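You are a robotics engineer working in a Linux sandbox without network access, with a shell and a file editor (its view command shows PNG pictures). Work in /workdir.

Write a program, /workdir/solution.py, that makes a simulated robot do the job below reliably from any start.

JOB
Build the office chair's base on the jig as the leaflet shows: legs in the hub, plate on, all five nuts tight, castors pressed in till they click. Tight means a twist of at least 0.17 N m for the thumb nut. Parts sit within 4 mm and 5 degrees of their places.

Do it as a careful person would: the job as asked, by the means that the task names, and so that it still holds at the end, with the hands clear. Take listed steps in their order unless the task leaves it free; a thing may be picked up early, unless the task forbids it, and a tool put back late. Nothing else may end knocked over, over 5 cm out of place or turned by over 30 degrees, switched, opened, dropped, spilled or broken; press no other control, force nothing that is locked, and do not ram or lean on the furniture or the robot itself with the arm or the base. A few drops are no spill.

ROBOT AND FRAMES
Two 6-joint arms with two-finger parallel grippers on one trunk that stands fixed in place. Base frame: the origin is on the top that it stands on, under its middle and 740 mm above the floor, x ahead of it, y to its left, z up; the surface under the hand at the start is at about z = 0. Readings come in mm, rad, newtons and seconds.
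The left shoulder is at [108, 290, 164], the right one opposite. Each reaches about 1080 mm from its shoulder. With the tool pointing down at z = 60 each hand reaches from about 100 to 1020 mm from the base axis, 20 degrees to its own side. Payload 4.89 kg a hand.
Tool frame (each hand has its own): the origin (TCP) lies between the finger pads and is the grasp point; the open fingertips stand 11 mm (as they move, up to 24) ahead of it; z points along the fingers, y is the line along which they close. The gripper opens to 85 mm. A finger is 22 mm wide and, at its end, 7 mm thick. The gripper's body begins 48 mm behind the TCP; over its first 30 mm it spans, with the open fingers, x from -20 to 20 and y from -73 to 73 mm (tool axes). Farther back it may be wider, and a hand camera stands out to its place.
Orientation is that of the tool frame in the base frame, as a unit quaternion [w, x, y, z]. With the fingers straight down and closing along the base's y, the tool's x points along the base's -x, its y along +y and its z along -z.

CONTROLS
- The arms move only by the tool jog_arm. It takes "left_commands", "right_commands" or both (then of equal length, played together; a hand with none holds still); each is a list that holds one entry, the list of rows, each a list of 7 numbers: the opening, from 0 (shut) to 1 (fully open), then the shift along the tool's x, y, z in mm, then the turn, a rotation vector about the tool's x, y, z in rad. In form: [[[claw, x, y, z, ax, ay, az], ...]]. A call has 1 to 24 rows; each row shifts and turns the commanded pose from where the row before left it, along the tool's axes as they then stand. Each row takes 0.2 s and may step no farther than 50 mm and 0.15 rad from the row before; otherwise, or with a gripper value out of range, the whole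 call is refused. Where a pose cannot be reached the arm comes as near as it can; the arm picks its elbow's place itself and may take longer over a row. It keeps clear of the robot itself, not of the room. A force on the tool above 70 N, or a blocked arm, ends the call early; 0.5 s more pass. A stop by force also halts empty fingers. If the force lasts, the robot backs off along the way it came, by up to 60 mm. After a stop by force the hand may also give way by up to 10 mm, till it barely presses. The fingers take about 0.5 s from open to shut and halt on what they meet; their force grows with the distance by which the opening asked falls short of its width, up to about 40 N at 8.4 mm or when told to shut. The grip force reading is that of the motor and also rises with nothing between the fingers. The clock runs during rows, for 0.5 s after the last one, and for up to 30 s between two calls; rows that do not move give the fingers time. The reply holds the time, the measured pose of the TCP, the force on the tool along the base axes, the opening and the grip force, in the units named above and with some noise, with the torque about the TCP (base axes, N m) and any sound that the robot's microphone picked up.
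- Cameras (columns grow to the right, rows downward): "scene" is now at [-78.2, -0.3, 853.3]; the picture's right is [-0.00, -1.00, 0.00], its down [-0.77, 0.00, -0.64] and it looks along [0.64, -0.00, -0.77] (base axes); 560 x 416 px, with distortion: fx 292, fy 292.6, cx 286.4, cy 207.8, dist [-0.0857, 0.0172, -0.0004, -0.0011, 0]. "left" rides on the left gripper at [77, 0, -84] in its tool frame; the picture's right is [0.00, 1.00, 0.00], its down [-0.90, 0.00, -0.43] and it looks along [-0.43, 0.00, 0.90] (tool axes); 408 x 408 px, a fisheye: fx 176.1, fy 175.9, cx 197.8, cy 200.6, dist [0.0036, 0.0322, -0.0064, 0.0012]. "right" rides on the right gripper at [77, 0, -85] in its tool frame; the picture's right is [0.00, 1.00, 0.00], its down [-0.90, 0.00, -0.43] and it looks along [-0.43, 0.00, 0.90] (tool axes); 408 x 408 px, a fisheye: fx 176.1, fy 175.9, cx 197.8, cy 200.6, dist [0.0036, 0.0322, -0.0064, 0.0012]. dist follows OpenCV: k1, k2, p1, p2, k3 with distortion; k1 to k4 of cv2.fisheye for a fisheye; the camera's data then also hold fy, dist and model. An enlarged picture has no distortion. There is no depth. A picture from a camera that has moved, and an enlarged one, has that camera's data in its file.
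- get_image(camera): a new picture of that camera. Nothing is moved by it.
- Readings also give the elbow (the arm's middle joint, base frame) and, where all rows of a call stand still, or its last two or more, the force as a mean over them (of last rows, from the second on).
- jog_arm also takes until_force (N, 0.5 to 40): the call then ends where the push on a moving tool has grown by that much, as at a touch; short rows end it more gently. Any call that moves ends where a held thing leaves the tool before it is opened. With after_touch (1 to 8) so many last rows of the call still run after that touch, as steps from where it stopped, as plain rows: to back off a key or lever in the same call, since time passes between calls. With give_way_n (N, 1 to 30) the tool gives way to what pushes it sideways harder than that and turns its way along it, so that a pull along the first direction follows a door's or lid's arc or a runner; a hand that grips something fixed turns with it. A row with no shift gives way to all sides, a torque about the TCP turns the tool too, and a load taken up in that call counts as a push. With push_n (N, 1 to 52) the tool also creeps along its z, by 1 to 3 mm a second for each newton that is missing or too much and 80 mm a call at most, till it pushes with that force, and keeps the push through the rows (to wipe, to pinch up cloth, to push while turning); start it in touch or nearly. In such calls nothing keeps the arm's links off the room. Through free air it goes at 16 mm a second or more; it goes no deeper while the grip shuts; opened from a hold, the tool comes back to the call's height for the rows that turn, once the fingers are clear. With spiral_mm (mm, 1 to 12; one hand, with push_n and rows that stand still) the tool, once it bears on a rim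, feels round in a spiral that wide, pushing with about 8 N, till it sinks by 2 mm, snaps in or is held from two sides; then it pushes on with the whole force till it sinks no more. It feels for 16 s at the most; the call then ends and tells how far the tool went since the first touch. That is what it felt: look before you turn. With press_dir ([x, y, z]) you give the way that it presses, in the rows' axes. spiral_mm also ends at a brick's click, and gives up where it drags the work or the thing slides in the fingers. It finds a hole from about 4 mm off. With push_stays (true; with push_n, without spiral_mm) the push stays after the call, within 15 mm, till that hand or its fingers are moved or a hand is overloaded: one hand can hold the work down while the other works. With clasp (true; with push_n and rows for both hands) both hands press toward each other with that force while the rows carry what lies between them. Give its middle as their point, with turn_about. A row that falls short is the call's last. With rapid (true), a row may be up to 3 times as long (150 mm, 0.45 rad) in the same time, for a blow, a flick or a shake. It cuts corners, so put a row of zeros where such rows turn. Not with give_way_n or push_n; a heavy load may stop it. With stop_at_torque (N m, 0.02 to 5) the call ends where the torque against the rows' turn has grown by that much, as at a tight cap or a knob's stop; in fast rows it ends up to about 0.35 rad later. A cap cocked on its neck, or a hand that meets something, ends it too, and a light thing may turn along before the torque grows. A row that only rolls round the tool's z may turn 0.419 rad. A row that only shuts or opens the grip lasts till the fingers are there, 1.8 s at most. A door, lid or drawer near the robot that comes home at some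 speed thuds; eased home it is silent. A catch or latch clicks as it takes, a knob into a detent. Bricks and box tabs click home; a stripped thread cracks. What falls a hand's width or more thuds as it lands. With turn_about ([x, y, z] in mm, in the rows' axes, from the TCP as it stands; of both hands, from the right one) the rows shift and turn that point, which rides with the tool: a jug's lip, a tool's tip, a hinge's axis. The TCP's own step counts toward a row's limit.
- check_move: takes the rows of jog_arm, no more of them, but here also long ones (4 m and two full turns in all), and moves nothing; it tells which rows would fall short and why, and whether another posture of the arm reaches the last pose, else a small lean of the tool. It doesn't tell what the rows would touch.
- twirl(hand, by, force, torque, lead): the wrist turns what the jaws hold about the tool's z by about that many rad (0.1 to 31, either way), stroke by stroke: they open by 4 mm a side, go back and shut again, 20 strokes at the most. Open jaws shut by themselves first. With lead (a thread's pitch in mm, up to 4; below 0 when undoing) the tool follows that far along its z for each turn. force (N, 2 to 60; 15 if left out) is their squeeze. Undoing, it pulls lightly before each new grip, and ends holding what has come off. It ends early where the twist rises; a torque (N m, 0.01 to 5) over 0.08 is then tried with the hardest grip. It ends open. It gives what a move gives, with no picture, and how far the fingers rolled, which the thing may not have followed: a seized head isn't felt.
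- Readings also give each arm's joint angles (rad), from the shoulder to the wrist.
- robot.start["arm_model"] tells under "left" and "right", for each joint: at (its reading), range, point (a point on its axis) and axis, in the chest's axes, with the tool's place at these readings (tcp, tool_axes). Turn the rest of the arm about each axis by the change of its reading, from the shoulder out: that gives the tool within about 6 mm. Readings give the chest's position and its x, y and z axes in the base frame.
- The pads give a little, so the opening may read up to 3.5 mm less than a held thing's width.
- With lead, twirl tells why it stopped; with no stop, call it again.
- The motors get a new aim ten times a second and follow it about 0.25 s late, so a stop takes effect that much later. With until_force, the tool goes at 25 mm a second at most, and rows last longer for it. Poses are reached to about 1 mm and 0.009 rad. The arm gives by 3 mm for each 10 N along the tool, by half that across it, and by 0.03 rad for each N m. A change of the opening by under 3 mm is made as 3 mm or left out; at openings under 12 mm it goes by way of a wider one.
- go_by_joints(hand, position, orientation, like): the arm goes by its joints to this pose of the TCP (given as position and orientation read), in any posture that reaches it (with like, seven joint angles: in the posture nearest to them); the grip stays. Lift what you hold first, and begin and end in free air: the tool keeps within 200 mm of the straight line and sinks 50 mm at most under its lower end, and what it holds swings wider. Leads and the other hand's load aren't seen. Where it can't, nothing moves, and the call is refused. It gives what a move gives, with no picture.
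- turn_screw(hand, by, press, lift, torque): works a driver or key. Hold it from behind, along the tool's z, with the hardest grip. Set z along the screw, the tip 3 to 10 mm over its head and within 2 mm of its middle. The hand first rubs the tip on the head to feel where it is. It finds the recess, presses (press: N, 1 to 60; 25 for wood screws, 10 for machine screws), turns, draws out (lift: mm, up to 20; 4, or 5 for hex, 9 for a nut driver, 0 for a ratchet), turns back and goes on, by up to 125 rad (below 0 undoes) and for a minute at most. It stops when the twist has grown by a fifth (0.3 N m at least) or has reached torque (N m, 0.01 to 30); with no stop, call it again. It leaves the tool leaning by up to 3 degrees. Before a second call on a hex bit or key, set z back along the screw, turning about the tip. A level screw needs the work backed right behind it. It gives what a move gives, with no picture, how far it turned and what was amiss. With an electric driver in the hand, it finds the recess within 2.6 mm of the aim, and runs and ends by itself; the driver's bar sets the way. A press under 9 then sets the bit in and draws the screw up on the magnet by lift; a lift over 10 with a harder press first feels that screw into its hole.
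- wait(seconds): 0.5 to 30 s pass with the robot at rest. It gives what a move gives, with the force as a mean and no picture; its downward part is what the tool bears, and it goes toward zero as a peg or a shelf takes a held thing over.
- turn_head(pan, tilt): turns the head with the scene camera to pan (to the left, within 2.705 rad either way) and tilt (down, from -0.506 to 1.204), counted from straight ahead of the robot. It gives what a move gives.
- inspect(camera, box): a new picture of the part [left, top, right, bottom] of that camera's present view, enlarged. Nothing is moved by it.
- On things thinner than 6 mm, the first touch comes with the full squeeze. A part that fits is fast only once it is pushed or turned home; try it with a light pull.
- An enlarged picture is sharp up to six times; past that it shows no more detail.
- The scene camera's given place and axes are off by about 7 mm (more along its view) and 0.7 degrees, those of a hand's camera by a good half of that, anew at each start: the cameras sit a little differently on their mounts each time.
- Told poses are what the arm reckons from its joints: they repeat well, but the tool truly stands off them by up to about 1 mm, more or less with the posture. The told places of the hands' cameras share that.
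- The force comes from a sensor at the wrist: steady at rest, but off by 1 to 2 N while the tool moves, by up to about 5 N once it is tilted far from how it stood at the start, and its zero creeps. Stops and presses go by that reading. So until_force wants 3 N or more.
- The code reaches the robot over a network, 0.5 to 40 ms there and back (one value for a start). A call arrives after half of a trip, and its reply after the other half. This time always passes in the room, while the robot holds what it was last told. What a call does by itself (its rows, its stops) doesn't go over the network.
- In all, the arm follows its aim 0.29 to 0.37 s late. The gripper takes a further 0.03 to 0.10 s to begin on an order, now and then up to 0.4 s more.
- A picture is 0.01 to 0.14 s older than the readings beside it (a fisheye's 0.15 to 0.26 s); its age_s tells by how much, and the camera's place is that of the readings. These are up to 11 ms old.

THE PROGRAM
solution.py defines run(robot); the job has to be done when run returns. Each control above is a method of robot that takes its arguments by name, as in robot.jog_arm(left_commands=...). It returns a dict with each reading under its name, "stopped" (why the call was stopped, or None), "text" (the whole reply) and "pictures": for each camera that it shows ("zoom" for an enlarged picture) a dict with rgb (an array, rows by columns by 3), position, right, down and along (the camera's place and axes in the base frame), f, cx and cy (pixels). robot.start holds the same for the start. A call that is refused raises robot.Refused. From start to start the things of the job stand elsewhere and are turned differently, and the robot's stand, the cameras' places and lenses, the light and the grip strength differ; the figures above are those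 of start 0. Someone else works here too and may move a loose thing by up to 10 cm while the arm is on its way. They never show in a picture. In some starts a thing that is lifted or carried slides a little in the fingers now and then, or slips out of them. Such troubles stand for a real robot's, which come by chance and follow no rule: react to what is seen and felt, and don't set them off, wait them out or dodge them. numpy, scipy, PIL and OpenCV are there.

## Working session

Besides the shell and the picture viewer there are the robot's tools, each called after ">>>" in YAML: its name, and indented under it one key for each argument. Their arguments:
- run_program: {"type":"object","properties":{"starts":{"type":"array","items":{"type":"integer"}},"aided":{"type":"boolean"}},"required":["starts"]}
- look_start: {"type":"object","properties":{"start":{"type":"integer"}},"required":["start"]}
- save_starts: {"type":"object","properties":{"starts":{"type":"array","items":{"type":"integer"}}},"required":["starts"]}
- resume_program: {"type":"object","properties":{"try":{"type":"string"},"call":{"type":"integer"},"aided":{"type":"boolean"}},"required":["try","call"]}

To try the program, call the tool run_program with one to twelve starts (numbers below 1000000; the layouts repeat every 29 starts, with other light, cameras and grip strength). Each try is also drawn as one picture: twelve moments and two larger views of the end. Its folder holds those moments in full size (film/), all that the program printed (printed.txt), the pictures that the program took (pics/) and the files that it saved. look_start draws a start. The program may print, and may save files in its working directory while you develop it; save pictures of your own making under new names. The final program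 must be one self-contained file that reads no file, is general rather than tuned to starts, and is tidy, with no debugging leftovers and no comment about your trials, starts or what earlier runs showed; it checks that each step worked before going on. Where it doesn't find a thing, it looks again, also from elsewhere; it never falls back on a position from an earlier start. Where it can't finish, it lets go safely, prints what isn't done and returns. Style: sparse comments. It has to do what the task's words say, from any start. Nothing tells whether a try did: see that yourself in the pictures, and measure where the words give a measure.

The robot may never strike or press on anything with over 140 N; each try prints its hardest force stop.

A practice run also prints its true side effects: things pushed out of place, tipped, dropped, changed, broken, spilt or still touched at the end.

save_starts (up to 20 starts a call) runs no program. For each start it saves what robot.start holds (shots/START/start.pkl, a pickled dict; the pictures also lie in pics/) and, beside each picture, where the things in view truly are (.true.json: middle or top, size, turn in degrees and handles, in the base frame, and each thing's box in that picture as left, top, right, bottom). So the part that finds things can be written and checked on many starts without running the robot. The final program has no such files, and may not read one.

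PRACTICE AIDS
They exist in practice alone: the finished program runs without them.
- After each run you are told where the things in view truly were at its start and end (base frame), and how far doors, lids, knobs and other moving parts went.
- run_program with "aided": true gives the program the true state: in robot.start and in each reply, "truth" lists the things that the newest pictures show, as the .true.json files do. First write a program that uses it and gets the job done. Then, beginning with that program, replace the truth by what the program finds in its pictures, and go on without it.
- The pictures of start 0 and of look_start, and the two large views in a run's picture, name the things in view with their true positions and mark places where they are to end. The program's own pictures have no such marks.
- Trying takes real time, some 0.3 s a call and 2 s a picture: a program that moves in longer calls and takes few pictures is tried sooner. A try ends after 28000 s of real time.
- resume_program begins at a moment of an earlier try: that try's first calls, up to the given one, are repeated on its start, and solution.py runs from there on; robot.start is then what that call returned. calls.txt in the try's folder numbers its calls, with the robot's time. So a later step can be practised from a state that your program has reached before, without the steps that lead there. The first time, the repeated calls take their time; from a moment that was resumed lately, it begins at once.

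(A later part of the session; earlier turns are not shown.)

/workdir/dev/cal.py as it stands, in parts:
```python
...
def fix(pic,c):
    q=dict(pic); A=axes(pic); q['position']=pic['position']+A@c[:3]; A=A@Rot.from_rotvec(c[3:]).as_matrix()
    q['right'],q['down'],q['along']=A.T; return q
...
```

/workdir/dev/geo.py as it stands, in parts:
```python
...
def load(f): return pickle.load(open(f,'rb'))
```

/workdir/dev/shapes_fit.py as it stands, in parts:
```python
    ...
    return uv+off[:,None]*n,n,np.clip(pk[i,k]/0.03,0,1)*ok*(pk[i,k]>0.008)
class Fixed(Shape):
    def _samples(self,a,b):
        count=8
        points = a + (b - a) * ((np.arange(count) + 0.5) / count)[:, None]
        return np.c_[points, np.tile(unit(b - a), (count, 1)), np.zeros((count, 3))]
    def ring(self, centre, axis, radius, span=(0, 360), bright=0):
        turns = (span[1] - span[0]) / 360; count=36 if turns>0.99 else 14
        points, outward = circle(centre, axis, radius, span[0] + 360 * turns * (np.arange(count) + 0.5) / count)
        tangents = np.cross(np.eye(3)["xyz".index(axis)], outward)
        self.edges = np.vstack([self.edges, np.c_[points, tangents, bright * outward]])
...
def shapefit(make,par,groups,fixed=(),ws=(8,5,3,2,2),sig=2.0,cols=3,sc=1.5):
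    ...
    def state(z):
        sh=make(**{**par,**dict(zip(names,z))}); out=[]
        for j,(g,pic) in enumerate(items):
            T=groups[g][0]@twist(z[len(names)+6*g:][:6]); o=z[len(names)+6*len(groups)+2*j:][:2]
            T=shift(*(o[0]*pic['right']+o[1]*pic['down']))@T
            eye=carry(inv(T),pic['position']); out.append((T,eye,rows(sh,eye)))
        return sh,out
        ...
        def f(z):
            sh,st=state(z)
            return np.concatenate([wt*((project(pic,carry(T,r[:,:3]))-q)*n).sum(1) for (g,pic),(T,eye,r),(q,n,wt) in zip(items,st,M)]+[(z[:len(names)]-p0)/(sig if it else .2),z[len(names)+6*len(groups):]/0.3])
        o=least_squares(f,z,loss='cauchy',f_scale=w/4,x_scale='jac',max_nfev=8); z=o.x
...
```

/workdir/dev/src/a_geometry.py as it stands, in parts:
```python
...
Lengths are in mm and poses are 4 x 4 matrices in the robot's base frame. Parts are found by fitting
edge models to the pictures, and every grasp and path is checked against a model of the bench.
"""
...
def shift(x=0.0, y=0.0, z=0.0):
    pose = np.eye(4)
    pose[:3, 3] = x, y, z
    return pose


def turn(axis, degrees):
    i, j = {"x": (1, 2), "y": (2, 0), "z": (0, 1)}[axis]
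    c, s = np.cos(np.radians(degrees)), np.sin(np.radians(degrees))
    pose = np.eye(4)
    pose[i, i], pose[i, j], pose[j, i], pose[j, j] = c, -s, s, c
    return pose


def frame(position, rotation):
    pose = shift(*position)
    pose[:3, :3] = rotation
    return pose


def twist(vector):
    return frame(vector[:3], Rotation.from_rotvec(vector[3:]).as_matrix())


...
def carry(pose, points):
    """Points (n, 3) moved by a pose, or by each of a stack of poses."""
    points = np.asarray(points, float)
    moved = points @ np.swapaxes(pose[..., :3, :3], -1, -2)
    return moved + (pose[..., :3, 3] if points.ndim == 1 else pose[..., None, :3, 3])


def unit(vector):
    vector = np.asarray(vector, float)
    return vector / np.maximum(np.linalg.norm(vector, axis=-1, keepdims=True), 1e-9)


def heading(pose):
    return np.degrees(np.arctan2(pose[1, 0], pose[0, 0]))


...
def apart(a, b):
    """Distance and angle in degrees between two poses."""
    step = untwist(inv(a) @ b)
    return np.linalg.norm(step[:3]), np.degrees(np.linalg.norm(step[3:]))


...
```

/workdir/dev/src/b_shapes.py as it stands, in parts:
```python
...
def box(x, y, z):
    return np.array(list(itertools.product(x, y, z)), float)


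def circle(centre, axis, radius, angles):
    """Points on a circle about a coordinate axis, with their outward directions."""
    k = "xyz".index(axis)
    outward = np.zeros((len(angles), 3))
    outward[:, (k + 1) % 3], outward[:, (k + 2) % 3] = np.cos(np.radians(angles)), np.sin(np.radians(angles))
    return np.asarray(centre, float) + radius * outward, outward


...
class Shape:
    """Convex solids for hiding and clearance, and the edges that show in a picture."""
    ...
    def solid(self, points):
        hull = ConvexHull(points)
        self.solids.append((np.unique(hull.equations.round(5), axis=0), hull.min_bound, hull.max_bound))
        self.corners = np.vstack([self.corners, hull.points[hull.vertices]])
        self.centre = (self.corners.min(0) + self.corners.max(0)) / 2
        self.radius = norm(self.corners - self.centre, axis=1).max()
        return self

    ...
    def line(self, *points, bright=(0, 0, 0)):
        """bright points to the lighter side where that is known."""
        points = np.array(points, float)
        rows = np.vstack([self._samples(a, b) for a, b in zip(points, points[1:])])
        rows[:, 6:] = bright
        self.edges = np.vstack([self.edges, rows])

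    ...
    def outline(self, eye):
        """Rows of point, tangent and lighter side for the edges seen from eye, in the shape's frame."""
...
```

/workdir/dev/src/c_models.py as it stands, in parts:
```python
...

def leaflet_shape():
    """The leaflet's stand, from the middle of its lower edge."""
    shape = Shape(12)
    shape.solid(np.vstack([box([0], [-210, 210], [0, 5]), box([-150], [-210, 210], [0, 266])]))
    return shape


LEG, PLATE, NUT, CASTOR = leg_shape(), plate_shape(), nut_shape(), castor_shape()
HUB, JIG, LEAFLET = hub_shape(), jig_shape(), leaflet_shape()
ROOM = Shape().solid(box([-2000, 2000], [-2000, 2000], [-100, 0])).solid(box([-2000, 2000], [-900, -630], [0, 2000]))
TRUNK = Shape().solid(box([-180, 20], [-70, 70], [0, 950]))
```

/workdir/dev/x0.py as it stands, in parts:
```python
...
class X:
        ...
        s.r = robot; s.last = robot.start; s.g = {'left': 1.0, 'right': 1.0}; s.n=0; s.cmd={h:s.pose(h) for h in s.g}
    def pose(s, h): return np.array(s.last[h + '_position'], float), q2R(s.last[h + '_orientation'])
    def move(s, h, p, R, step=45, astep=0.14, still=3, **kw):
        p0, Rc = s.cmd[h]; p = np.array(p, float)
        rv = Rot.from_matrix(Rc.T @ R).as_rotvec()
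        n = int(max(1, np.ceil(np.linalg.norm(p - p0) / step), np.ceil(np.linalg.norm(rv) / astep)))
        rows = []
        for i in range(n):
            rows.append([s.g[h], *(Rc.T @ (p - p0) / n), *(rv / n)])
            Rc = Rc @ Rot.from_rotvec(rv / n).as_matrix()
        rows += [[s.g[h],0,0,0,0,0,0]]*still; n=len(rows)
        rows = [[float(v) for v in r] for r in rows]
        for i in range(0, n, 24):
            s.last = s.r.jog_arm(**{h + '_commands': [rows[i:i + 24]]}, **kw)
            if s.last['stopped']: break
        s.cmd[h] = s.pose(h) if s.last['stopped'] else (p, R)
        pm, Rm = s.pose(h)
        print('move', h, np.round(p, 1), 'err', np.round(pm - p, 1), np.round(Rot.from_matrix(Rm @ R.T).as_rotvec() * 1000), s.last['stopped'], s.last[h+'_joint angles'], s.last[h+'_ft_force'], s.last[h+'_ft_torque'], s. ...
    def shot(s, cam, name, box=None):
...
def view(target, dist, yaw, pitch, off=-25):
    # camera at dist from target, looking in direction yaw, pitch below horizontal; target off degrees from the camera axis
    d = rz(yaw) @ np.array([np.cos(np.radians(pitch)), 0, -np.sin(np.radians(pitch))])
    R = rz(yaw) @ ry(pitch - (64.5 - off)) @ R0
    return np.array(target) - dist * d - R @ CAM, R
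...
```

View /workdir/pics/m.png

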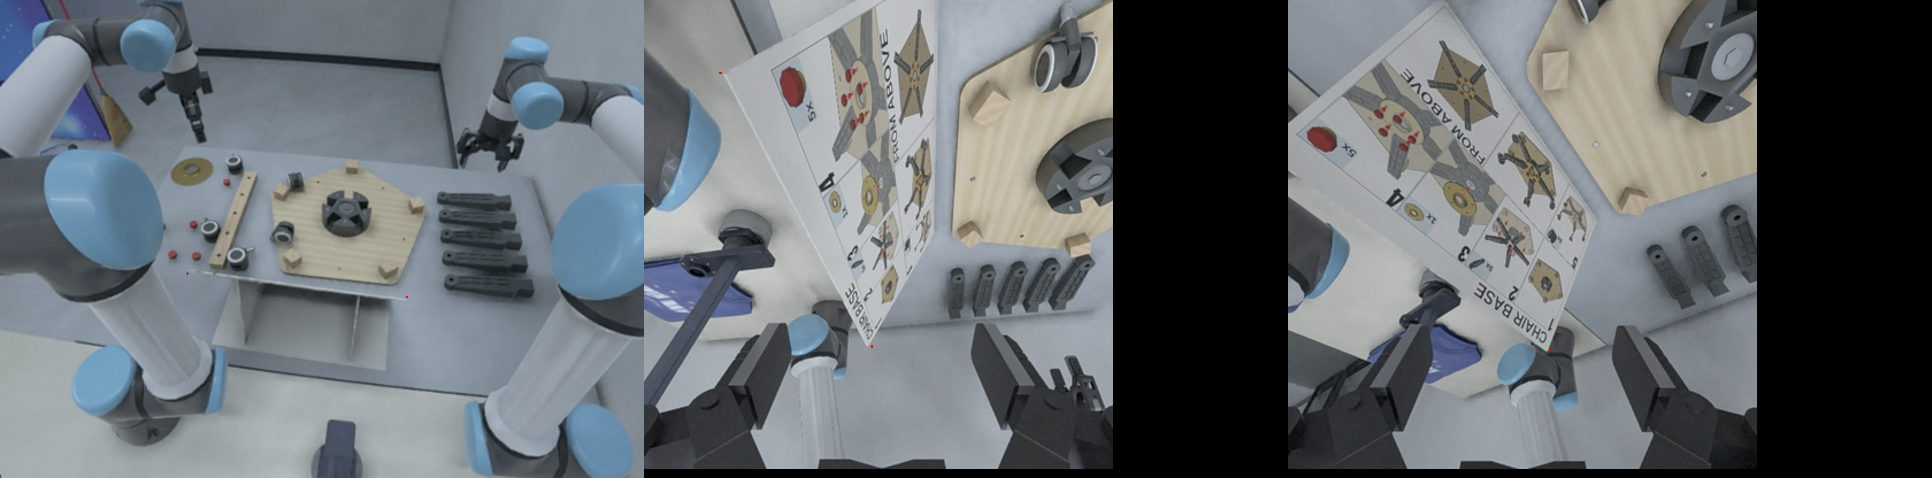

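```bash
cd /workdir/dev; cat > lf.py <<'E'
exec(open('shapes_fit.py').read())
import sys; sys.path.insert(0,'..')
r6='../runs/006_start10/'
p=load(r6+'scene.pkl')
for (u,v,z) in ((387,368,4),(214,340,4),(352,360,4),(243,345,4),(358,297,200),(238,280,200)): print(onz(p,u/1.15,v/1.15,z))
def lf(xt,zt,w,xb,ys,xs,zs,xu):
    s=Fixed(); s.solid(np.vstack([box([0,-3],[-w,w],[4]),box([xt,xt-3],[-w,w],[zt])]))
    s.line((0,-w,4),(xt,-w,zt),(xt,w,zt),(0,w,4),(0,-w,4))
    s.line((-20,-w,4),(xb,-w,4),(xb,w,4),(-20,w,4))
    for k in(-1,1): s.line((-30,k*ys,4),(xs,k*ys,4),(xu,k*ys,zs))
    return s
par=dict(xt=-150,zt=266,w=210,xb=-165,ys=125,xs=-150,zs=200,xu=-125)
G=[[shift(415,117,0),[p,fix(load(r6+'leafside.pkl'),cL),fix(load(r6+'leafside2.pkl'),cL)]]]
shapefit(lf,par,G,fixed=('w',),ws=(10,8,6,4,3,2),sig=10,cols=3,sc=1.0)
E
sed -i 's|z\[len(names)+6\*len(groups):\]/0.3\])|z[len(names)+6*len(groups):]/OS])|; s|^class Fixed|OS=0.3\nclass Fixed|' shapes_fit.py; sed -i 's/^par=dict(xt/OS=8\npar=dict(xt/' lf.py; python3 lf.py
```

```text
[224.52 -88.44   4.  ]
[241.6  332.67   4.  ]
[234.34  -5.81   4.  ]
[238.63 258.58   4.  ]
[292.58  -3.16 200.  ]
[302.13 248.34 200.  ]
{'xt': -152.68, 'zt': 261.7, 'xb': -189.88, 'ys': 131.71, 'xs': -158.16, 'zs': 199.73, 'xu': -98.69} med 0.19520975335642948Traceback (most recent call last):
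  File "/workdir/dev/lf.py", line 15, in <module>
    shapefit(lf,par,G,fixed=('w',),ws=(10,8,6,4,3,2),sig=10,cols=3,sc=1.0)
    ~~~~~~~~^^^^^^^^^^^^^^^^^^^^^^^^^^^^^^^^^^^^^^^^^^^^^^^^^^^^^^^^^^^^^^
  File "<string>", line 55, in shapefit
AttributeError: 'Fixed' object has no attribute 'high'
```

View /workdir/pics/m.png

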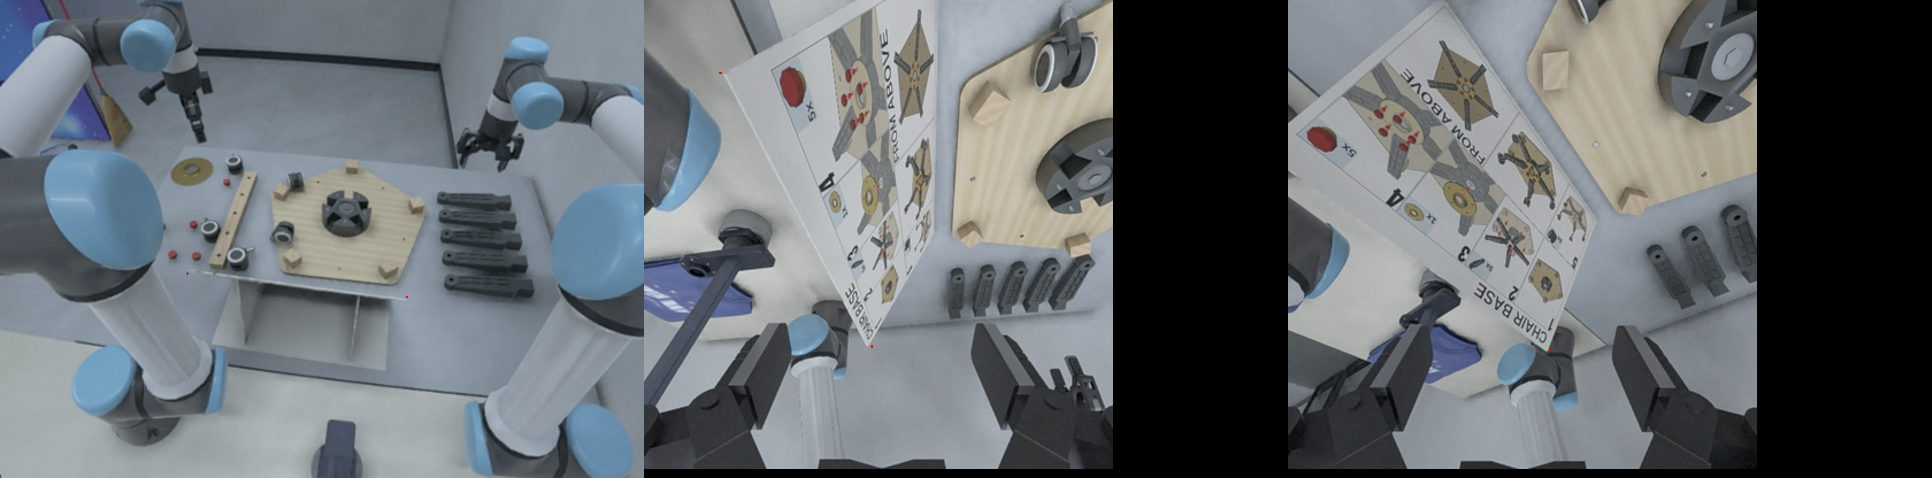

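```bash
cd /workdir/dev/src; python3 - <<'E'
s=open('c_models.py').read()
i=s.index('def leaflet_shape'); j=s.index('LEG, PLATE')
s=s[:i]+'''def leaflet_shape():
    """The leaflet on its stand, from the middle of its lower edge."""
    shape = Shape(14)
    shape.solid(np.vstack([box([0, -3], [-210, 210], [4]), box([-151, -154], [-210, 210], [263])]))
    shape.solid(box([-190, 0], [-210, 210], [0, 4]))
    shape.line((0, -210, 4), (-151, -210, 263), (-151, 210, 263), (0, 210, 4), (0, -210, 4))
    shape.line((-20, -210, 4), (-190, -210, 4), (-190, 210, 4), (-20, 210, 4))
    for side in (-131, 131):
        shape.solid(np.vstack([box([-180, 0], [side - 1, side + 1], [4]), box([-122], [side - 1, side + 1], [205])]))
        shape.line((-40, side + np.sign(side), 4), (-180, side + np.sign(side), 4))
    return shape


'''+s[j:]
s=s.replace('TRUNK = Shape().solid(box([-180, 20], [-70, 70], [0, 950]))','MAST = Shape().solid(box([-160, 20], [-60, 60], [0, 950]))')
open('c_models.py','w').write(s)
E
cat > d_vision.py <<'E'


# ---------------------------------------------------------------- seeing

@dataclass(eq=False)
class Thing:
    shape: Shape
    pose: np.ndarray
    loose: bool = False

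    @property
    def centre(self):
        return carry(self.pose, self.shape.centre)

    def hides(self, points, eye, skin=0.5):
        rays = unit(eye - points)
        near = norm(np.cross(self.centre - points, rays), axis=1) < self.shape.radius + abs(skin)
        local = inv(self.pose)
        near[near] = self.shape.hides(carry(local, points[near]), carry(local, eye), skin)
        return near


class Picture:
    def __init__(self, data, mount, balls):
        """mount corrects the camera's told pose; balls (x, y, z, radius) stand for the robot."""
        self.data, self.mount = data, mount
        self.told = frame(data["position"], np.transpose([data["right"], data["down"], data["along"]]))
        self.balls = balls[norm(balls[:, :3] - self.eye, axis=1) > balls[:, 3] + 15]
        self.tones = np.sqrt(data["rgb"].astype(np.float32) / 255)
        self.blurred = {}

    @property
    def eye(self):
        return (self.told @ self.mount)[:3, 3]

    def project(self, points, nudge=np.eye(4)):
        data, pose = self.data, self.told @ self.mount @ nudge
        x, y, z = np.moveaxis((points - pose[:3, 3]) @ pose[:3, :3], -1, 0)
        if data.get("model") == "fisheye":
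            radius = np.hypot(x, y) + 1e-9
            angle = np.arctan2(radius, z)
            gain = angle * np.polyval([*data["dist"][3::-1], 1], np.minimum(angle, 1.6) ** 2) / radius
        else:
            gain = 1 / np.maximum(z, 1e-3)
            if data.get("model"):
                gain *= np.polyval([*data["dist"][1::-1], 1], np.minimum((x * x + y * y) * gain ** 2, 2))
        return np.stack([data["cx"] + data["f"] * gain * x, data["cy"] + data.get("fy", data["f"]) * gain * y], -1)

    def scale(self, point):
        """Pixels to the millimetre."""
        return self.data["f"] / norm(point - self.eye)

    def frames(self, points):
        pixels = self.project(points)
        return np.all((pixels > 4) & (pixels < np.array(self.tones.shape[1::-1]) - 5), axis=-1)

    def shows(self, points, scenery=(), skin=0.5):
        shown = self.frames(points)
        rays, toward = points[shown] - self.eye, self.balls[:, :3] - self.eye
        depth = np.clip(unit(rays) @ toward.T, 0, norm(rays, axis=1)[:, None])
        miss = (toward ** 2).sum(1) - 2 * depth * (unit(rays) @ toward.T) + depth ** 2
        shown[shown] = np.all(miss > (self.balls[:, 3] + 2) ** 2, axis=1)
        for thing in scenery:
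            shown[shown] = ~thing.hides(points[shown], self.eye, skin)
        return shown

    def smooth(self, grain):
        """The blurred picture and the noise of a difference across that grain."""
        if grain not in self.blurred:
            image = cv2.GaussianBlur(self.tones, (0, 0), 0.8 * grain)
            noise = np.percentile(norm(image[::3, 2 * grain:] - image[::3, :-2 * grain], axis=2), 30)
            self.blurred[grain] = image, noise
        return self.blurred[grain]

    def edges(self, shape, pose, scenery):
        """The shape's edge rows that this picture should show, in the shape's frame."""
        rows = shape.outline(carry(inv(pose), self.eye))
        return rows[self.shows(carry(pose, rows[:, :3]), scenery)]

    def trace(self, rows, pose):
        """Pixels of edge rows, the direction across each, and whether that is known to be the lighter side."""
        pixels = self.project(carry(pose, rows[:, :3]))
        along = unit(self.project(carry(pose, rows[:, :3] + 0.1 * rows[:, 3:6])) - pixels)
        across = along[:, ::-1] * (-1, 1)
        lighter = ((self.project(carry(pose, rows[:, :3] + 0.1 * rows[:, 6:])) - pixels) * across).sum(1)
        return pixels, across * np.where(lighter < 0, -1, 1)[:, None], np.any(rows[:, 6:], axis=1)


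def sample(image, pixels):
    pixels = pixels.astype(np.float32)
    return cv2.remap(image, pixels[..., 0], pixels[..., 1], cv2.INTER_CUBIC, borderMode=cv2.BORDER_REPLICATE)


def match(picture, rows, pose, window):
    """For each edge row the likeliest edge within window pixels: its place, the way across it and its weight."""
    pixels, across, sided = picture.trace(rows, pose)
    grain = max(1, round(window / 5))
    image, noise = picture.smooth(grain)
    steps = np.arange(-window - grain, window + 1.1 * grain, grain / 4)
    probes = pixels[:, None] + steps[:, None] * across[:, None]
    profile = np.mean([sample(image, probes + k * grain * across[:, None, ::-1] * (-1, 1)) for k in (-2, -1, 0, 1, 2)], axis=0)
    change, steps = profile[:, 8:] - profile[:, :-8], steps[5:-5]
    strength = norm(change, axis=2) * ((change.sum(2) > 0) | ~sided[:, None])
    before, middle, after = strength[:, :-2], strength[:, 1:-1], strength[:, 2:]
    peaks = (middle - 1.5 * noise - 0.005).clip(0) * (middle >= before) * (middle > after)
    best = np.arange(len(rows)), np.argmax(np.sqrt(peaks) * np.exp(-(steps / window) ** 2), axis=1)
    vertex = (before - after)[best] / np.minimum(2 * (before - 2 * middle + after)[best], -1e-6)
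    offset = steps[best[1]] + grain / 4 * vertex.clip(-1, 1)
    return pixels + offset[:, None] * across, across, (peaks[best] / 0.03).clip(0, 1)


def fit(shape, pose, pictures, slack, windows=(5, 3, 1.5, 0.8), scenery=(), pivot=None, mount_slack=None):
    """Lays the shape's edges onto the pictures; gives the pose and the share of its edges that are found.

    slack is how far the pose may be off about the pivot (mm and degrees). With mount_slack the pictures' mount
    is corrected as well.
    """
    pivot = shift(*carry(pose, shape.centre)) if pivot is None else pivot
    slack = np.r_[slack, [] if mount_slack is None else mount_slack]
    slack = np.where(np.arange(len(slack)) % 6 < 3, slack, np.radians(slack))
    numbers, start = np.zeros(len(slack)), inv(pivot) @ pose

    def misses(numbers):
        now = pivot @ twist(numbers[:6] * slack[:6]) @ start
        nudge = np.eye(4) if mount_slack is None else twist(numbers[6:] * slack[6:])
        return np.concatenate([((picture.project(carry(now, rows[:, :3]), nudge) - found) * across).sum(1)
                               for picture, rows, found, across, _, _ in views])

    for window in windows:
        views = []
        for picture in pictures:
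            rows = picture.edges(shape, pose, scenery)
            if len(rows) >= 12:
                scale = picture.scale(pivot[:3, 3])
                width = max(2.0, window * scale)
                views.append((picture, rows, *match(picture, rows, pose, width),
                              np.tile([width, 0.3 + 0.15 * scale, min(1.0, 30 / len(rows))], (len(rows), 1))))
        if not views:
            return pose, 0.0
        weights = np.concatenate([view[4] for view in views])
        width, error, share = np.vstack([view[5] for view in views]).T
        for _ in range(3):
            miss = misses(numbers)
            slopes = np.transpose([(misses(numbers + 1e-3 * step) - miss) / 1e-3 for step in np.eye(len(slack))])
            trust = weights * share / error ** 2 / (1 + (3 * miss / width) ** 2)
            numbers -= np.linalg.solve(slopes.T * trust @ slopes + np.eye(len(slack)), slopes.T * trust @ miss + numbers)
        pose = pivot @ twist(numbers[:6] * slack[:6]) @ start
        if mount_slack is not None:
            for picture in pictures:
                picture.mount = picture.mount @ twist(numbers[6:] * slack[6:])
            miss, numbers[6:] = misses(np.r_[numbers[:6], np.zeros(6)]), 0
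        else:
            miss = misses(numbers)
    return pose, float(np.mean(np.sqrt(weights) * (abs(miss) < 2 * error)))


def search(shape, poses, pictures, span, step, scenery=(), count=4):
    """The best few of these poses, each tried at level offsets of up to span."""
    ticks = np.arange(-span, span + step / 2, step)
    offsets = box(ticks, ticks, [0])
    scores, counts = np.zeros((len(poses), len(offsets))), np.zeros((len(poses), len(offsets)))
    ways = circle((0, 0, 0), "z", 1, np.arange(16) * 22.5)[1][:, :2].astype(np.float32)
    for picture in pictures:
        reach = max(1, round(0.7 * step * picture.scale(carry(poses[0], shape.centre))))
        image, noise = picture.smooth(max(1, reach // 3))
        slope = np.stack([cv2.Sobel(image.sum(2), cv2.CV_32F, *order) for order in ((1, 0), (0, 1))], -1) * max(1, reach // 3) / 7
        size = norm(slope, axis=2, keepdims=True) + 1e-6
        answer = np.sqrt(((size - 2 * noise - 0.005) / 0.1).clip(0, 1)) * (slope @ ways.T / size).clip(0) ** 8
        answer = cv2.dilate(answer, cv2.getStructuringElement(cv2.MORPH_ELLIPSE, (2 * reach + 1,) * 2))
        answer = np.dstack([answer, np.maximum(answer, np.roll(answer, 8, axis=2))]) - 0.7 * answer.mean(2, keepdims=True)
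        for k, pose in enumerate(poses):
            rows = picture.edges(shape, pose, scenery) if span < shape.radius / 2 else shape.outline(carry(inv(pose), picture.eye))
            rows = rows[::1 + len(rows) // 150]
            _, across, sided = picture.trace(rows, pose)
            pixels = picture.project(carry(pose, rows[:, :3]) + offsets[:, None]).round()
            inside = np.all((pixels >= 0) & (pixels < answer.shape[1::-1]), axis=2)
            u, v = np.moveaxis((pixels * inside[..., None]).astype(int), -1, 0)
            scores[k] += (answer[v, u, np.argmax(across @ ways.T, axis=1) + 16 * ~sided] * inside).sum(1)
            counts[k] += inside.sum(1)
    scores /= counts + 0.2 * counts.max() + 1
    best = []
    for index in np.argsort(-scores, axis=None)[:400]:
        k, j = divmod(index, len(offsets))
        pose = shift(*offsets[j]) @ poses[k]
        if len(best) < count and all(norm(carry(pose, shape.corners) - carry(other, shape.corners), axis=1).max() > 3 * step
                                     for other in best):
            best.append(pose)
    return best
E
cat > e_arm.py <<'E'


# ---------------------------------------------------------------- the arms

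TOOL_LENGTH = 242.0
JOINT_LOW = np.array([-2.2, -1.2, 0.3, 0.25, 0.4, -2.95])
JOINT_HIGH = np.array([1.5, 1.7, 2.65, 2.9, np.pi - 0.4, 2.95])
CAMERA = frame((77, 0, -84.5), [[0, -0.9026, -0.4305], [1, 0, 0], [0, -0.4305, 0.9026]])


def fingertip(width):
    """How far the fingertips stand ahead of the TCP at an opening."""
    return np.sqrt(57.15 ** 2 - (width / 2 - 4.9) ** 2) - 32


def hand_balls(width):
    """The gripper and its camera as balls (x, y, z, radius) in the tool frame."""
    half, tip = width / 2, fingertip(width)
    finger = [(x, half + 3.7, tip - z, 3.7) for x in (-7.5, 0, 7.5) for z in (3.5, 10, 17, 24, 31)]
    finger += [(x, half + y, tip - z, r) for x in (-6, 6) for y, z, r in ((10, 38, 8), (17, 45, 9), (24, 52, 10))]
    finger += [(0, 0.55 * half + 30, tip - 72, 21), (0, 0.3 * half + 12, -68, 21), (0, 42, -92, 24)]
    body = [(0, 0, -105, 42), (0, 0, -145, 46), (0, 0, -190, 46), (80, 0, -100, 28), (55, 0, -130, 28), (-55, 0, -140, 32)]
    return np.vstack([finger, np.array(finger) * (1, -1, 1, 1), body])


def spin(axis, angles):
    return Rotation.from_rotvec(np.outer(angles, np.eye(3)["xyz".index(axis)])).as_matrix()


class Linkage:
    """One arm's kinematics. The left arm is the mirror image of the right."""

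    def __init__(self, side):
        self.mirror = np.diag([1.0, -1.0 if side == "left" else 1.0, 1.0, 1.0])
        self.shoulder = np.array([60.0, -420.0, 164.0])

    def _points(self, q):
        def out(angle, length):
            return length * np.c_[np.sin(angle), 0 * angle, np.cos(angle)]
        elbow = out(q[:, 1], 425)
        wrist = elbow + out(q[:, 1] + q[:, 2], 392)
        return elbow, wrist, wrist + out(q[:, 1] + q[:, 2] - q[:, 3] + np.pi / 2, 100) + (0, 134, 0)

    def forward(self, q):
        swing = spin("z", q[:, 0])
        poses = np.tile(np.eye(4), (len(q), 1, 1))
        poses[:, :3, :3] = (swing @ spin("y", q[:, 1] + q[:, 2] - q[:, 3]) @ spin("x", np.pi / 2 - q[:, 4])
                            @ DOWN[:3, :3] @ spin("z", q[:, 5]))
        poses[:, :3, 3] = self.shoulder + (swing @ self._points(q)[2][..., None])[..., 0] + TOOL_LENGTH * poses[:, :3, 2]
        return self.mirror @ poses @ self.mirror

    def solve(self, poses):
        """Joint angles for a stack of tool poses, and which of them lie within the joints' ranges."""
        poses = self.mirror @ poses @ self.mirror
        x, y, z = (poses[:, :3, 3] - TOOL_LENGTH * poses[:, :3, 2] - self.shoulder).T
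        radius = np.maximum(np.hypot(x, y), 135)
        q1 = np.arctan2(y, x) - np.arcsin(134 / radius)
        local = spin("z", -q1) @ poses[:, :3, :3]
        pitch, roll = np.arctan2(-local[:, 0, 2], -local[:, 2, 2]), np.arcsin(np.clip(-local[:, 1, 2], -1, 1))
        out, up = np.sqrt(radius ** 2 - 134 ** 2) - 100 * np.cos(pitch), z + 100 * np.sin(pitch)
        q3 = np.arccos(np.clip((out ** 2 + up ** 2 - 425 ** 2 - 392 ** 2) / (2 * 425 * 392), -1, 1))
        q2 = np.arctan2(out, up) - np.arctan2(392 * np.sin(q3), 425 + 392 * np.cos(q3))
        rest = DOWN[:3, :3] @ spin("x", roll) @ spin("y", -pitch) @ local
        q = np.c_[q1, q2, q3, q2 + q3 - pitch, np.pi / 2 + roll, np.arctan2(rest[:, 1, 0], rest[:, 0, 0])]
        return q, np.all((q > JOINT_LOW) & (q < JOINT_HIGH), axis=1)

    def balls(self, q):
        """The links as balls (x, y, z, radius), for a stack of joint angles."""
        elbow, wrist, hand = self._points(q)
        y = np.array([0, 1, 0])
        links = [(k * elbow + 138 * y, 52) for k in np.linspace(0.3, 0.9, 9)]
        links += [(elbow + k * y, 60) for k in (20, 85, 150)]
        links += [(elbow + k * (wrist - elbow) + 7 * y, 42) for k in np.linspace(0.15, 0.9, 7)]
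        links += [(wrist + k * y, 46) for k in (-10, 60, 134)] + [(hand, 50), (1.5 * hand - 0.5 * (wrist + 134 * y), 42)]
        centres = np.stack([centre for centre, _ in links], 1) @ np.swapaxes(spin("z", q[:, 0]), 1, 2) + self.shoulder
        return np.dstack([carry(self.mirror, centres), np.tile([radius for _, radius in links], (len(q), 1))])
E
cd ..; cat > lib.py <<'E'
import glob,pickle,sys,time,os
HERE=os.path.dirname(os.path.abspath(__file__))
exec(compile(''.join(open(f).read() for f in sorted(glob.glob(HERE+'/src/[a-z]_*.py'))),'allsrc','exec'))
np.set_printoptions(precision=2,suppress=True,linewidth=190)
sys.path.insert(0,HERE+'/..')
def load(f): return pickle.load(open(f,'rb'))
def overlay(pic,items,sc=1.0,gam=0.7,crop=None):
    im=(255*(pic.data['rgb']/255.)**gam).astype('uint8'); im=cv2.resize(im,None,fx=sc,fy=sc,interpolation=cv2.INTER_CUBIC)
    for sh,T in items:
        for u,v in (pic.project(carry(T,pic.edges(sh,T,())[:,:3]))+.5)*sc-.5: cv2.circle(im,(int(round(u*8)),int(round(v*8))),6,(0,255,0),-1,cv2.LINE_AA,3)
    return im if crop is None else im[crop[1]:crop[3],crop[0]:crop[2]]
def sheet(ims,cols,out=HERE+'/../pics/m.png'):
    w=max(i.shape[1] for i in ims); h=max(i.shape[0] for i in ims); W=np.zeros((h*((len(ims)+cols-1)//cols),w*cols,3),'uint8')
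    for k,i in enumerate(ims): W[k//cols*h:k//cols*h+i.shape[0],k%cols*w:k%cols*w+i.shape[1]]=i
    cv2.imwrite(out,W[...,::-1])
def told(s,h):
    q=s[h+'_orientation']; return frame(s[h+'_position'],Rotation.from_quat([*q[1:],q[0]]).as_matrix())
def jq(s,h): return np.delete(s[h+'_joint angles'],2)[None]
def robot_balls(s):
    out=[]
    for h in('left','right'):
        b=hand_balls(s[h+'_gripper_width']); out+=[Linkage(h).balls(jq(s,h))[0],np.c_[carry(told(s,h),b[:,:3]),b[:,3]]]
    return np.vstack(out)
def true_things(n):
    import json; out={}
    for c in ('scene','left','right'):
        for t in json.load(open(f'{HERE}/../shots/{n}/pics/000_{c}.true.json'))['things']: out[(t['name'],tuple(t['centre']))]=t
    return [out[k] for k in sorted(out)]
def true_hub(n):
    L=[t['centre'] for t in true_things(n) if t['name']=='base leg']; return np.array([min(l[0] for l in L)+195,L[0][1]+401,62])
E
cat > t1.py <<'E'
exec(open('lib.py').read().replace('__file__','"lib.py"'))
ims=[]
for n in range(18):
    s=load(f'../shots/{n}/start.pkl'); t0=time.time()
    for h in('left','right'):
        L=Linkage(h); T=told(s,h); q,ok=L.solve(T[None]); e=apart(L.forward(jq(s,h))[0],T)
        if e[0]>1.5 or not ok[0] or abs(q-jq(s,h)).max()>.01: print('  kin',h,e,ok,q,jq(s,h))
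    B=robot_balls(s); P={c:Picture(s['pictures'][c],np.eye(4),B) for c in s['pictures']}
    sc=[P['scene']]
    c=search(JIG,[shift(690,0,0)@turn('z',a) for a in(-10,0,10)],sc,220,10)
    c=[fit(JIG,T,sc,(20,20,.1,.1,.1,8),(20,12,8)) for T in c]; J,qj=max(c,key=lambda x:x[1])
    H,qh=fit(HUB,J@shift(0,0,62),sc,(10,10,.1,.1,.1,2),(10,6))
    c=search(LEAFLET,[J@shift(-270)@turn('z',a) for a in range(-24,25,3)],sc,200,10,count=6)
    c=[fit(LEAFLET,T,sc,(20,20,.1,.1,.1,5),(20,12,8)) for T in c]; F,qf=max(c,key=lambda x:x[1])
    print(n,'hub',true_hub(n)[:2],'jig err',J[:2,3]-true_hub(n)[:2],round(heading(J),1),round(qj,2),'hub',H[:2,3]-true_hub(n)[:2],round(qh,2),'leaf',(inv(J)@F)[:2,3],round(heading(F),1),np.round([x[1] for x in c],2),round(time.time()-t0,1))
    ims.append(overlay(sc[0],[(JIG,J),(LEAFLET,F)],1,0.8,(130,120,430,350)))
sheet(ims[:15],5)
E
python3 t1.py
```

```text
0 hub [665.  95.] jig err [-4.52 20.66] 1.3 0.85 hub [-7.35 19.57] 0.78 leaf [-266.28   77.38] -2.9 [0.47 0.42 0.58 0.37 0.5  0.64] 0.5
1 hub [615. -55.] jig err [ 18.17 -15.44] -0.1 0.96 hub [ 16.2  -14.78] 0.8 leaf [-278.69  -85.55] -0.2 [0.7  0.63 0.49 0.42 0.41 0.55] 0.4
2 hub [615.  45.] jig err [-16.01  -2.84] -0.2 0.61 hub [-10.78  -2.66] 0.82 leaf [-213.58  -42.2 ] -0.4 [0.8  0.69 0.77 0.71 0.66 0.7 ] 0.4
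3 hub [665.  45.] jig err [ 9.17 23.89] 0.7 0.75 hub [ 5.37 22.84] 0.77 leaf [-284.53   25.51] 17.3 [0.66 0.3  0.37 0.4  0.34 0.24] 0.4
4 hub [715.  -5.] jig err [-3.28 -1.01] 0.1 0.96 hub [-3.96 -1.56] 0.87 leaf [-265.01    5.67] 3.1 [0.96 0.31 0.63 0.43 0.34 0.39] 0.4
5 hub [665. -55.] jig err [ 7.92 -0.79] 0.2 0.92 hub [ 5.91 -0.73] 0.85 leaf [-281.68    0.34] 0.2 [0.5  0.35 0.33 0.4  0.3  0.32] 0.4
6 hub [765.  -5.] jig err [8.76 7.3 ] 0.8 0.8 hub [8.69 7.  ] 0.82 leaf [-258.48  -27.52] -1.0 [0.92 0.41 0.63 0.28 0.59 0.67] 0.4
7 hub [765.  -5.] jig err [ 1.73 -4.42] -0.2 0.64 hub [-3.01 -4.53] 0.82 leaf [-251.36   -5.95] -2.4 [0.97 0.72 0.7  0.38 0.57 0.32] 0.4
8 hub [665. -55.] jig err [-0.19 17.5 ] 0.1 0.96 hub [-1.02 16.56] 0.85 leaf [-294.09   -2.8 ] -1.0 [0.26 0.15 0.19 0.13 0.32 0.42] 0.4
9 hub [715.  45.] jig err [12.73  7.39] 0.5 0.84 hub [8.9  6.54] 0.84 leaf [-241.94  -19.38] 7.2 [0.84 0.48 0.71 0.67 0.7  0.9 ] 0.4
10 hub [665.  45.] jig err [3.53 7.27] -0.4 0.74 hub [1.09 5.8 ] 0.82 leaf [-256.28   52.75] -1.6 [0.54 0.46 0.78 0.31 0.46 0.74] 0.4
11 hub [665.  45.] jig err [13.16  9.4 ] 0.1 0.94 hub [10.88  8.98] 0.86 leaf [-289.66   53.68] -2.7 [0.31 0.29 0.22 0.28 0.33 0.26] 0.4
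12 hub [ 715. -105.] jig err [18.21 -6.81] -0.3 0.67 hub [16.65 -8.32] 0.29 leaf [-240.73  -46.28] -1.1 [0.49 0.56 0.4  0.4  0.48 0.31] 0.4
13 hub [ 615. -105.] jig err [ 7.59 12.62] 0.4 0.82 hub [ 7.83 12.21] 0.81 leaf [-254.35  -21.99] -6.9 [0.55 0.6  0.56 0.48 0.43 0.51] 0.4
14 hub [665.  45.] jig err [15.84 -7.5 ] 0.0 0.94 hub [14.39 -7.18] 0.82 leaf [-274.57  -12.26] -0.3 [0.72 0.24 0.47 0.39 0.55 0.4 ] 0.4
15 hub [615.  -5.] jig err [13.87  3.21] -0.3 0.8 hub [9.77 2.61] 0.81 leaf [-260.25  -29.41] -0.3 [0.77 0.56 0.54 0.58 0.36 0.29] 0.4
16 hub [665.  -5.] jig err [ -7.41 -11.7 ] 0.2 0.95 hub [ -8.15 -11.2 ] 0.82 leaf [-277.79  -74.71] 0.6 [0.46 0.36 0.2  0.32 0.63 0.38] 0.4
17 hub [715.  45.] jig err [14.31 -7.79] 0.2 0.88 hub [11.82 -8.2 ] 0.83 leaf [-281.93  -36.54] 6.9 [0.77 0.36 0.49 0.47 0.6  0.49] 0.4
```

```bash
cd /workdir; ls -la dev/src pics/m.png; wc -l dev/src/*
```

```text
-rw-r--r-- 1 agent agent 1670804 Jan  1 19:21 pics/m.png

dev/src:
total 48
drwxr-xr-x 2 agent agent 4096 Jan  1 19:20 .
drwxr-xr-x 3 agent agent 4096 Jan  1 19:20 ..
-rw-r--r-- 1 agent agent 2127 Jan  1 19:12 a_geometry.py
-rw-r--r-- 1 agent agent 4569 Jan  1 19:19 b_shapes.py
-rw-r--r-- 1 agent agent 5709 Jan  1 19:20 c_models.py
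-rw-r--r-- 1 agent agent 9966 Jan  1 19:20 d_vision.py
-rw-r--r-- 1 agent agent 4129 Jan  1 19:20 e_arm.py
   78 dev/src/a_geometry.py
   96 dev/src/b_shapes.py
  127 dev/src/c_models.py
  188 dev/src/d_vision.py
   76 dev/src/e_arm.py
  565 total
```

View /workdir/pics/m.png

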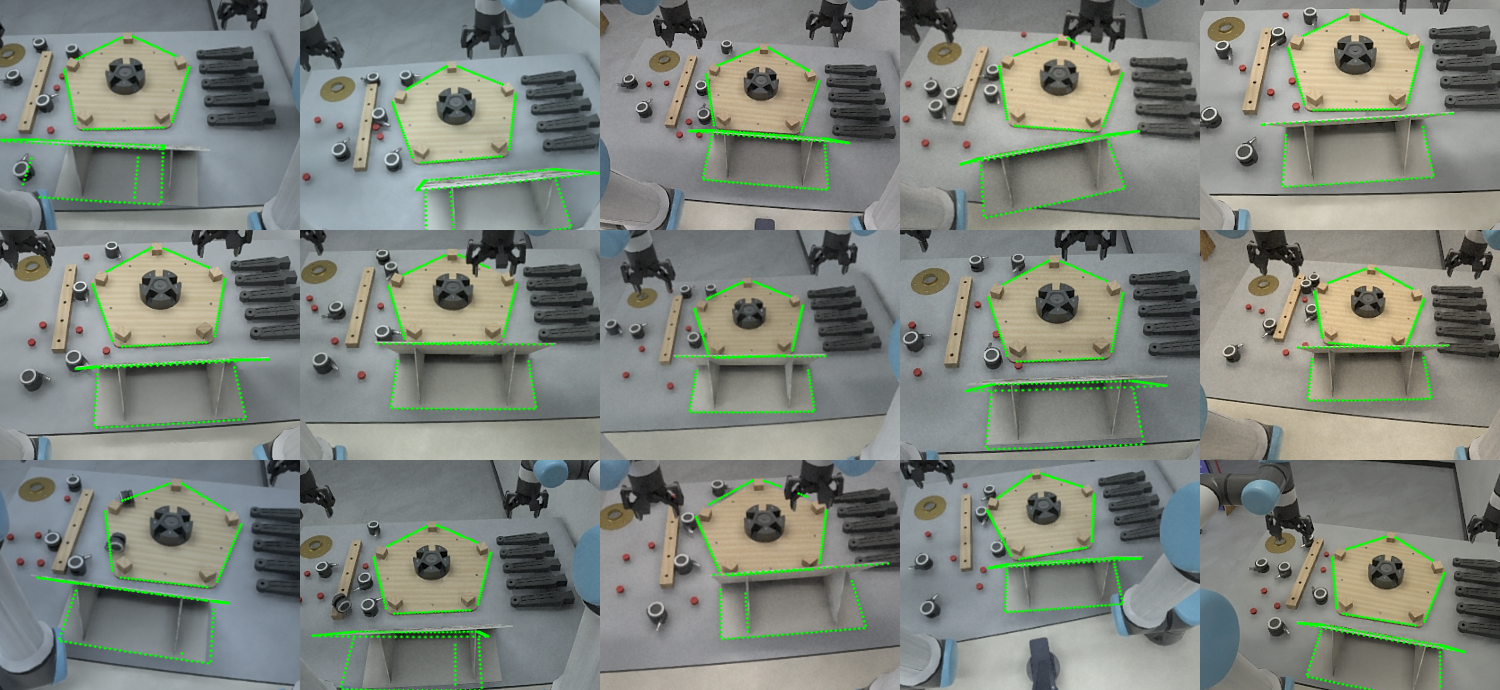

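```bash
cd /workdir/dev; cat > t1.py <<'E'
exec(open('lib.py').read().replace('__file__','"lib.py"'))
ims=[]
for n in range(18):
    s=load(f'../shots/{n}/start.pkl'); t0=time.time()
    B=robot_balls(s); P={c:Picture(s['pictures'][c],np.eye(4),B) for c in s['pictures']}
    sc=list(P.values())
    J=shift(*true_hub(n)[:2])
    c=search(LEAFLET,[J@shift(-270)@turn('z',a) for a in range(-24,25,3)],sc,200,12,count=8)
    c=[fit(LEAFLET,T,sc,(20,20,.1,.1,.1,5),(20,14,10)) for T in c]; F,qf=max(c,key=lambda x:x[1])
    print(n,'leaf',(inv(J)@F)[:2,3],round(heading(F),1),np.round([x[1] for x in c],2),round(time.time()-t0,1),s['left_position'],s['right_position'])
    if n in(0,8,11): ims+=[overlay(P['scene'],[(LEAFLET,F)],1,0.8,(76,0,484,408))]+[overlay(P[h],[(LEAFLET,F)],1,0.8) for h in('left','right')]
sheet(ims,3)
E
python3 t1.py
```

```text
0 leaf [-280.33  -40.4 ] -2.2 [0.27 0.3  0.23 0.24 0.26 0.22 0.26 0.28] 1.1 [489.9, 434.6, 357.7] [653.5, -281.6, 272.7]
1 leaf [-269.63 -120.55] 2.4 [0.28 0.32 0.29 0.35 0.26 0.19 0.16 0.25] 1.0 [576.2, 342.5, 304.8] [542.8, -140.1, 339.6]
2 leaf [-219.68  -43.09] 0.9 [0.37 0.3  0.38 0.36 0.41 0.34 0.35 0.28] 1.0 [489.2, 275.3, 347.3] [611.8, -171.5, 302.8]
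3 leaf [-278.14   26.37] 15.5 [0.35 0.28 0.31 0.28 0.29 0.23 0.27 0.24] 1.0 [474.8, 369.5, 362.7] [472.1, -46.9, 372.2]
4 leaf [-266.38    4.37] 3.1 [0.61 0.25 0.33 0.27 0.41 0.25 0.26 0.4 ] 1.0 [610.9, 348.9, 350.8] [536.9, -161.4, 373.1]
5 leaf [-277.83   -1.41] -0.1 [0.43 0.29 0.33 0.24 0.28 0.26 0.23 0.24] 1.0 [547.7, 301.7, 283.9] [526.0, -194.7, 320.9]
6 leaf [-257.76  -25.85] -1.9 [0.45 0.3  0.36 0.27 0.24 0.28 0.16 0.31] 1.1 [634.7, 409.2, 326.1] [550.4, -109.2, 314.0]
7 leaf [-249.96   -3.19] -3.2 [0.49 0.27 0.47 0.27 0.27 0.37 0.23 0.21] 1.1 [569.7, 279.7, 354.5] [622.2, -271.6, 347.8]
8 leaf [-279.54   -6.31] -0.6 [0.47 0.36 0.23 0.42 0.31 0.3  0.22 0.18] 1.0 [595.2, 341.5, 344.2] [549.4, -113.5, 339.0]
9 leaf [-234.71  -22.95] 6.8 [0.46 0.27 0.32 0.35 0.22 0.27 0.21 0.29] 1.0 [480.1, 289.8, 373.5] [653.3, -282.0, 271.8]
10 leaf [-252.4   69.8] -1.6 [0.7  0.36 0.64 0.28 0.54 0.6  0.39 0.51] 1.0 [600.8, 509.5, 321.9] [653.2, -281.8, 271.8]
11 leaf [-269.81   -0.06] -0.4 [0.4  0.32 0.37 0.31 0.26 0.22 0.29 0.28] 1.2 [598.3, 385.2, 348.9] [653.5, -281.4, 272.3]
12 leaf [-224.58 -139.66] 0.1 [0.38 0.25 0.29 0.4  0.36 0.26 0.24 0.16] 1.2 [526.0, 194.7, 292.0] [522.6, -204.5, 292.4]
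13 leaf [-248.38  -18.41] -6.5 [0.45 0.23 0.34 0.33 0.41 0.36 0.25 0.37] 1.1 [551.7, 240.3, 305.4] [551.5, -338.1, 368.6]
14 leaf [-268.49  -20.67] -0.4 [0.48 0.32 0.24 0.3  0.27 0.33 0.24 0.2 ] 1.0 [515.6, 347.8, 302.2] [653.5, -281.6, 271.6]
15 leaf [-254.82  -14.93] 2.2 [0.3  0.29 0.36 0.3  0.23 0.29 0.23 0.27] 1.0 [610.3, 425.5, 325.4] [549.9, -108.9, 272.6]
16 leaf [-283.42   -7.71] 0.4 [0.35 0.32 0.24 0.31 0.29 0.33 0.22 0.26] 1.1 [602.7, 313.3, 363.7] [543.9, -135.5, 329.0]
17 leaf [-280.33  -11.37] 6.3 [0.3  0.24 0.21 0.34 0.16 0.22 0.26 0.15] 1.1 [603.0, 376.9, 276.9] [440.3, -176.8, 344.4]
```

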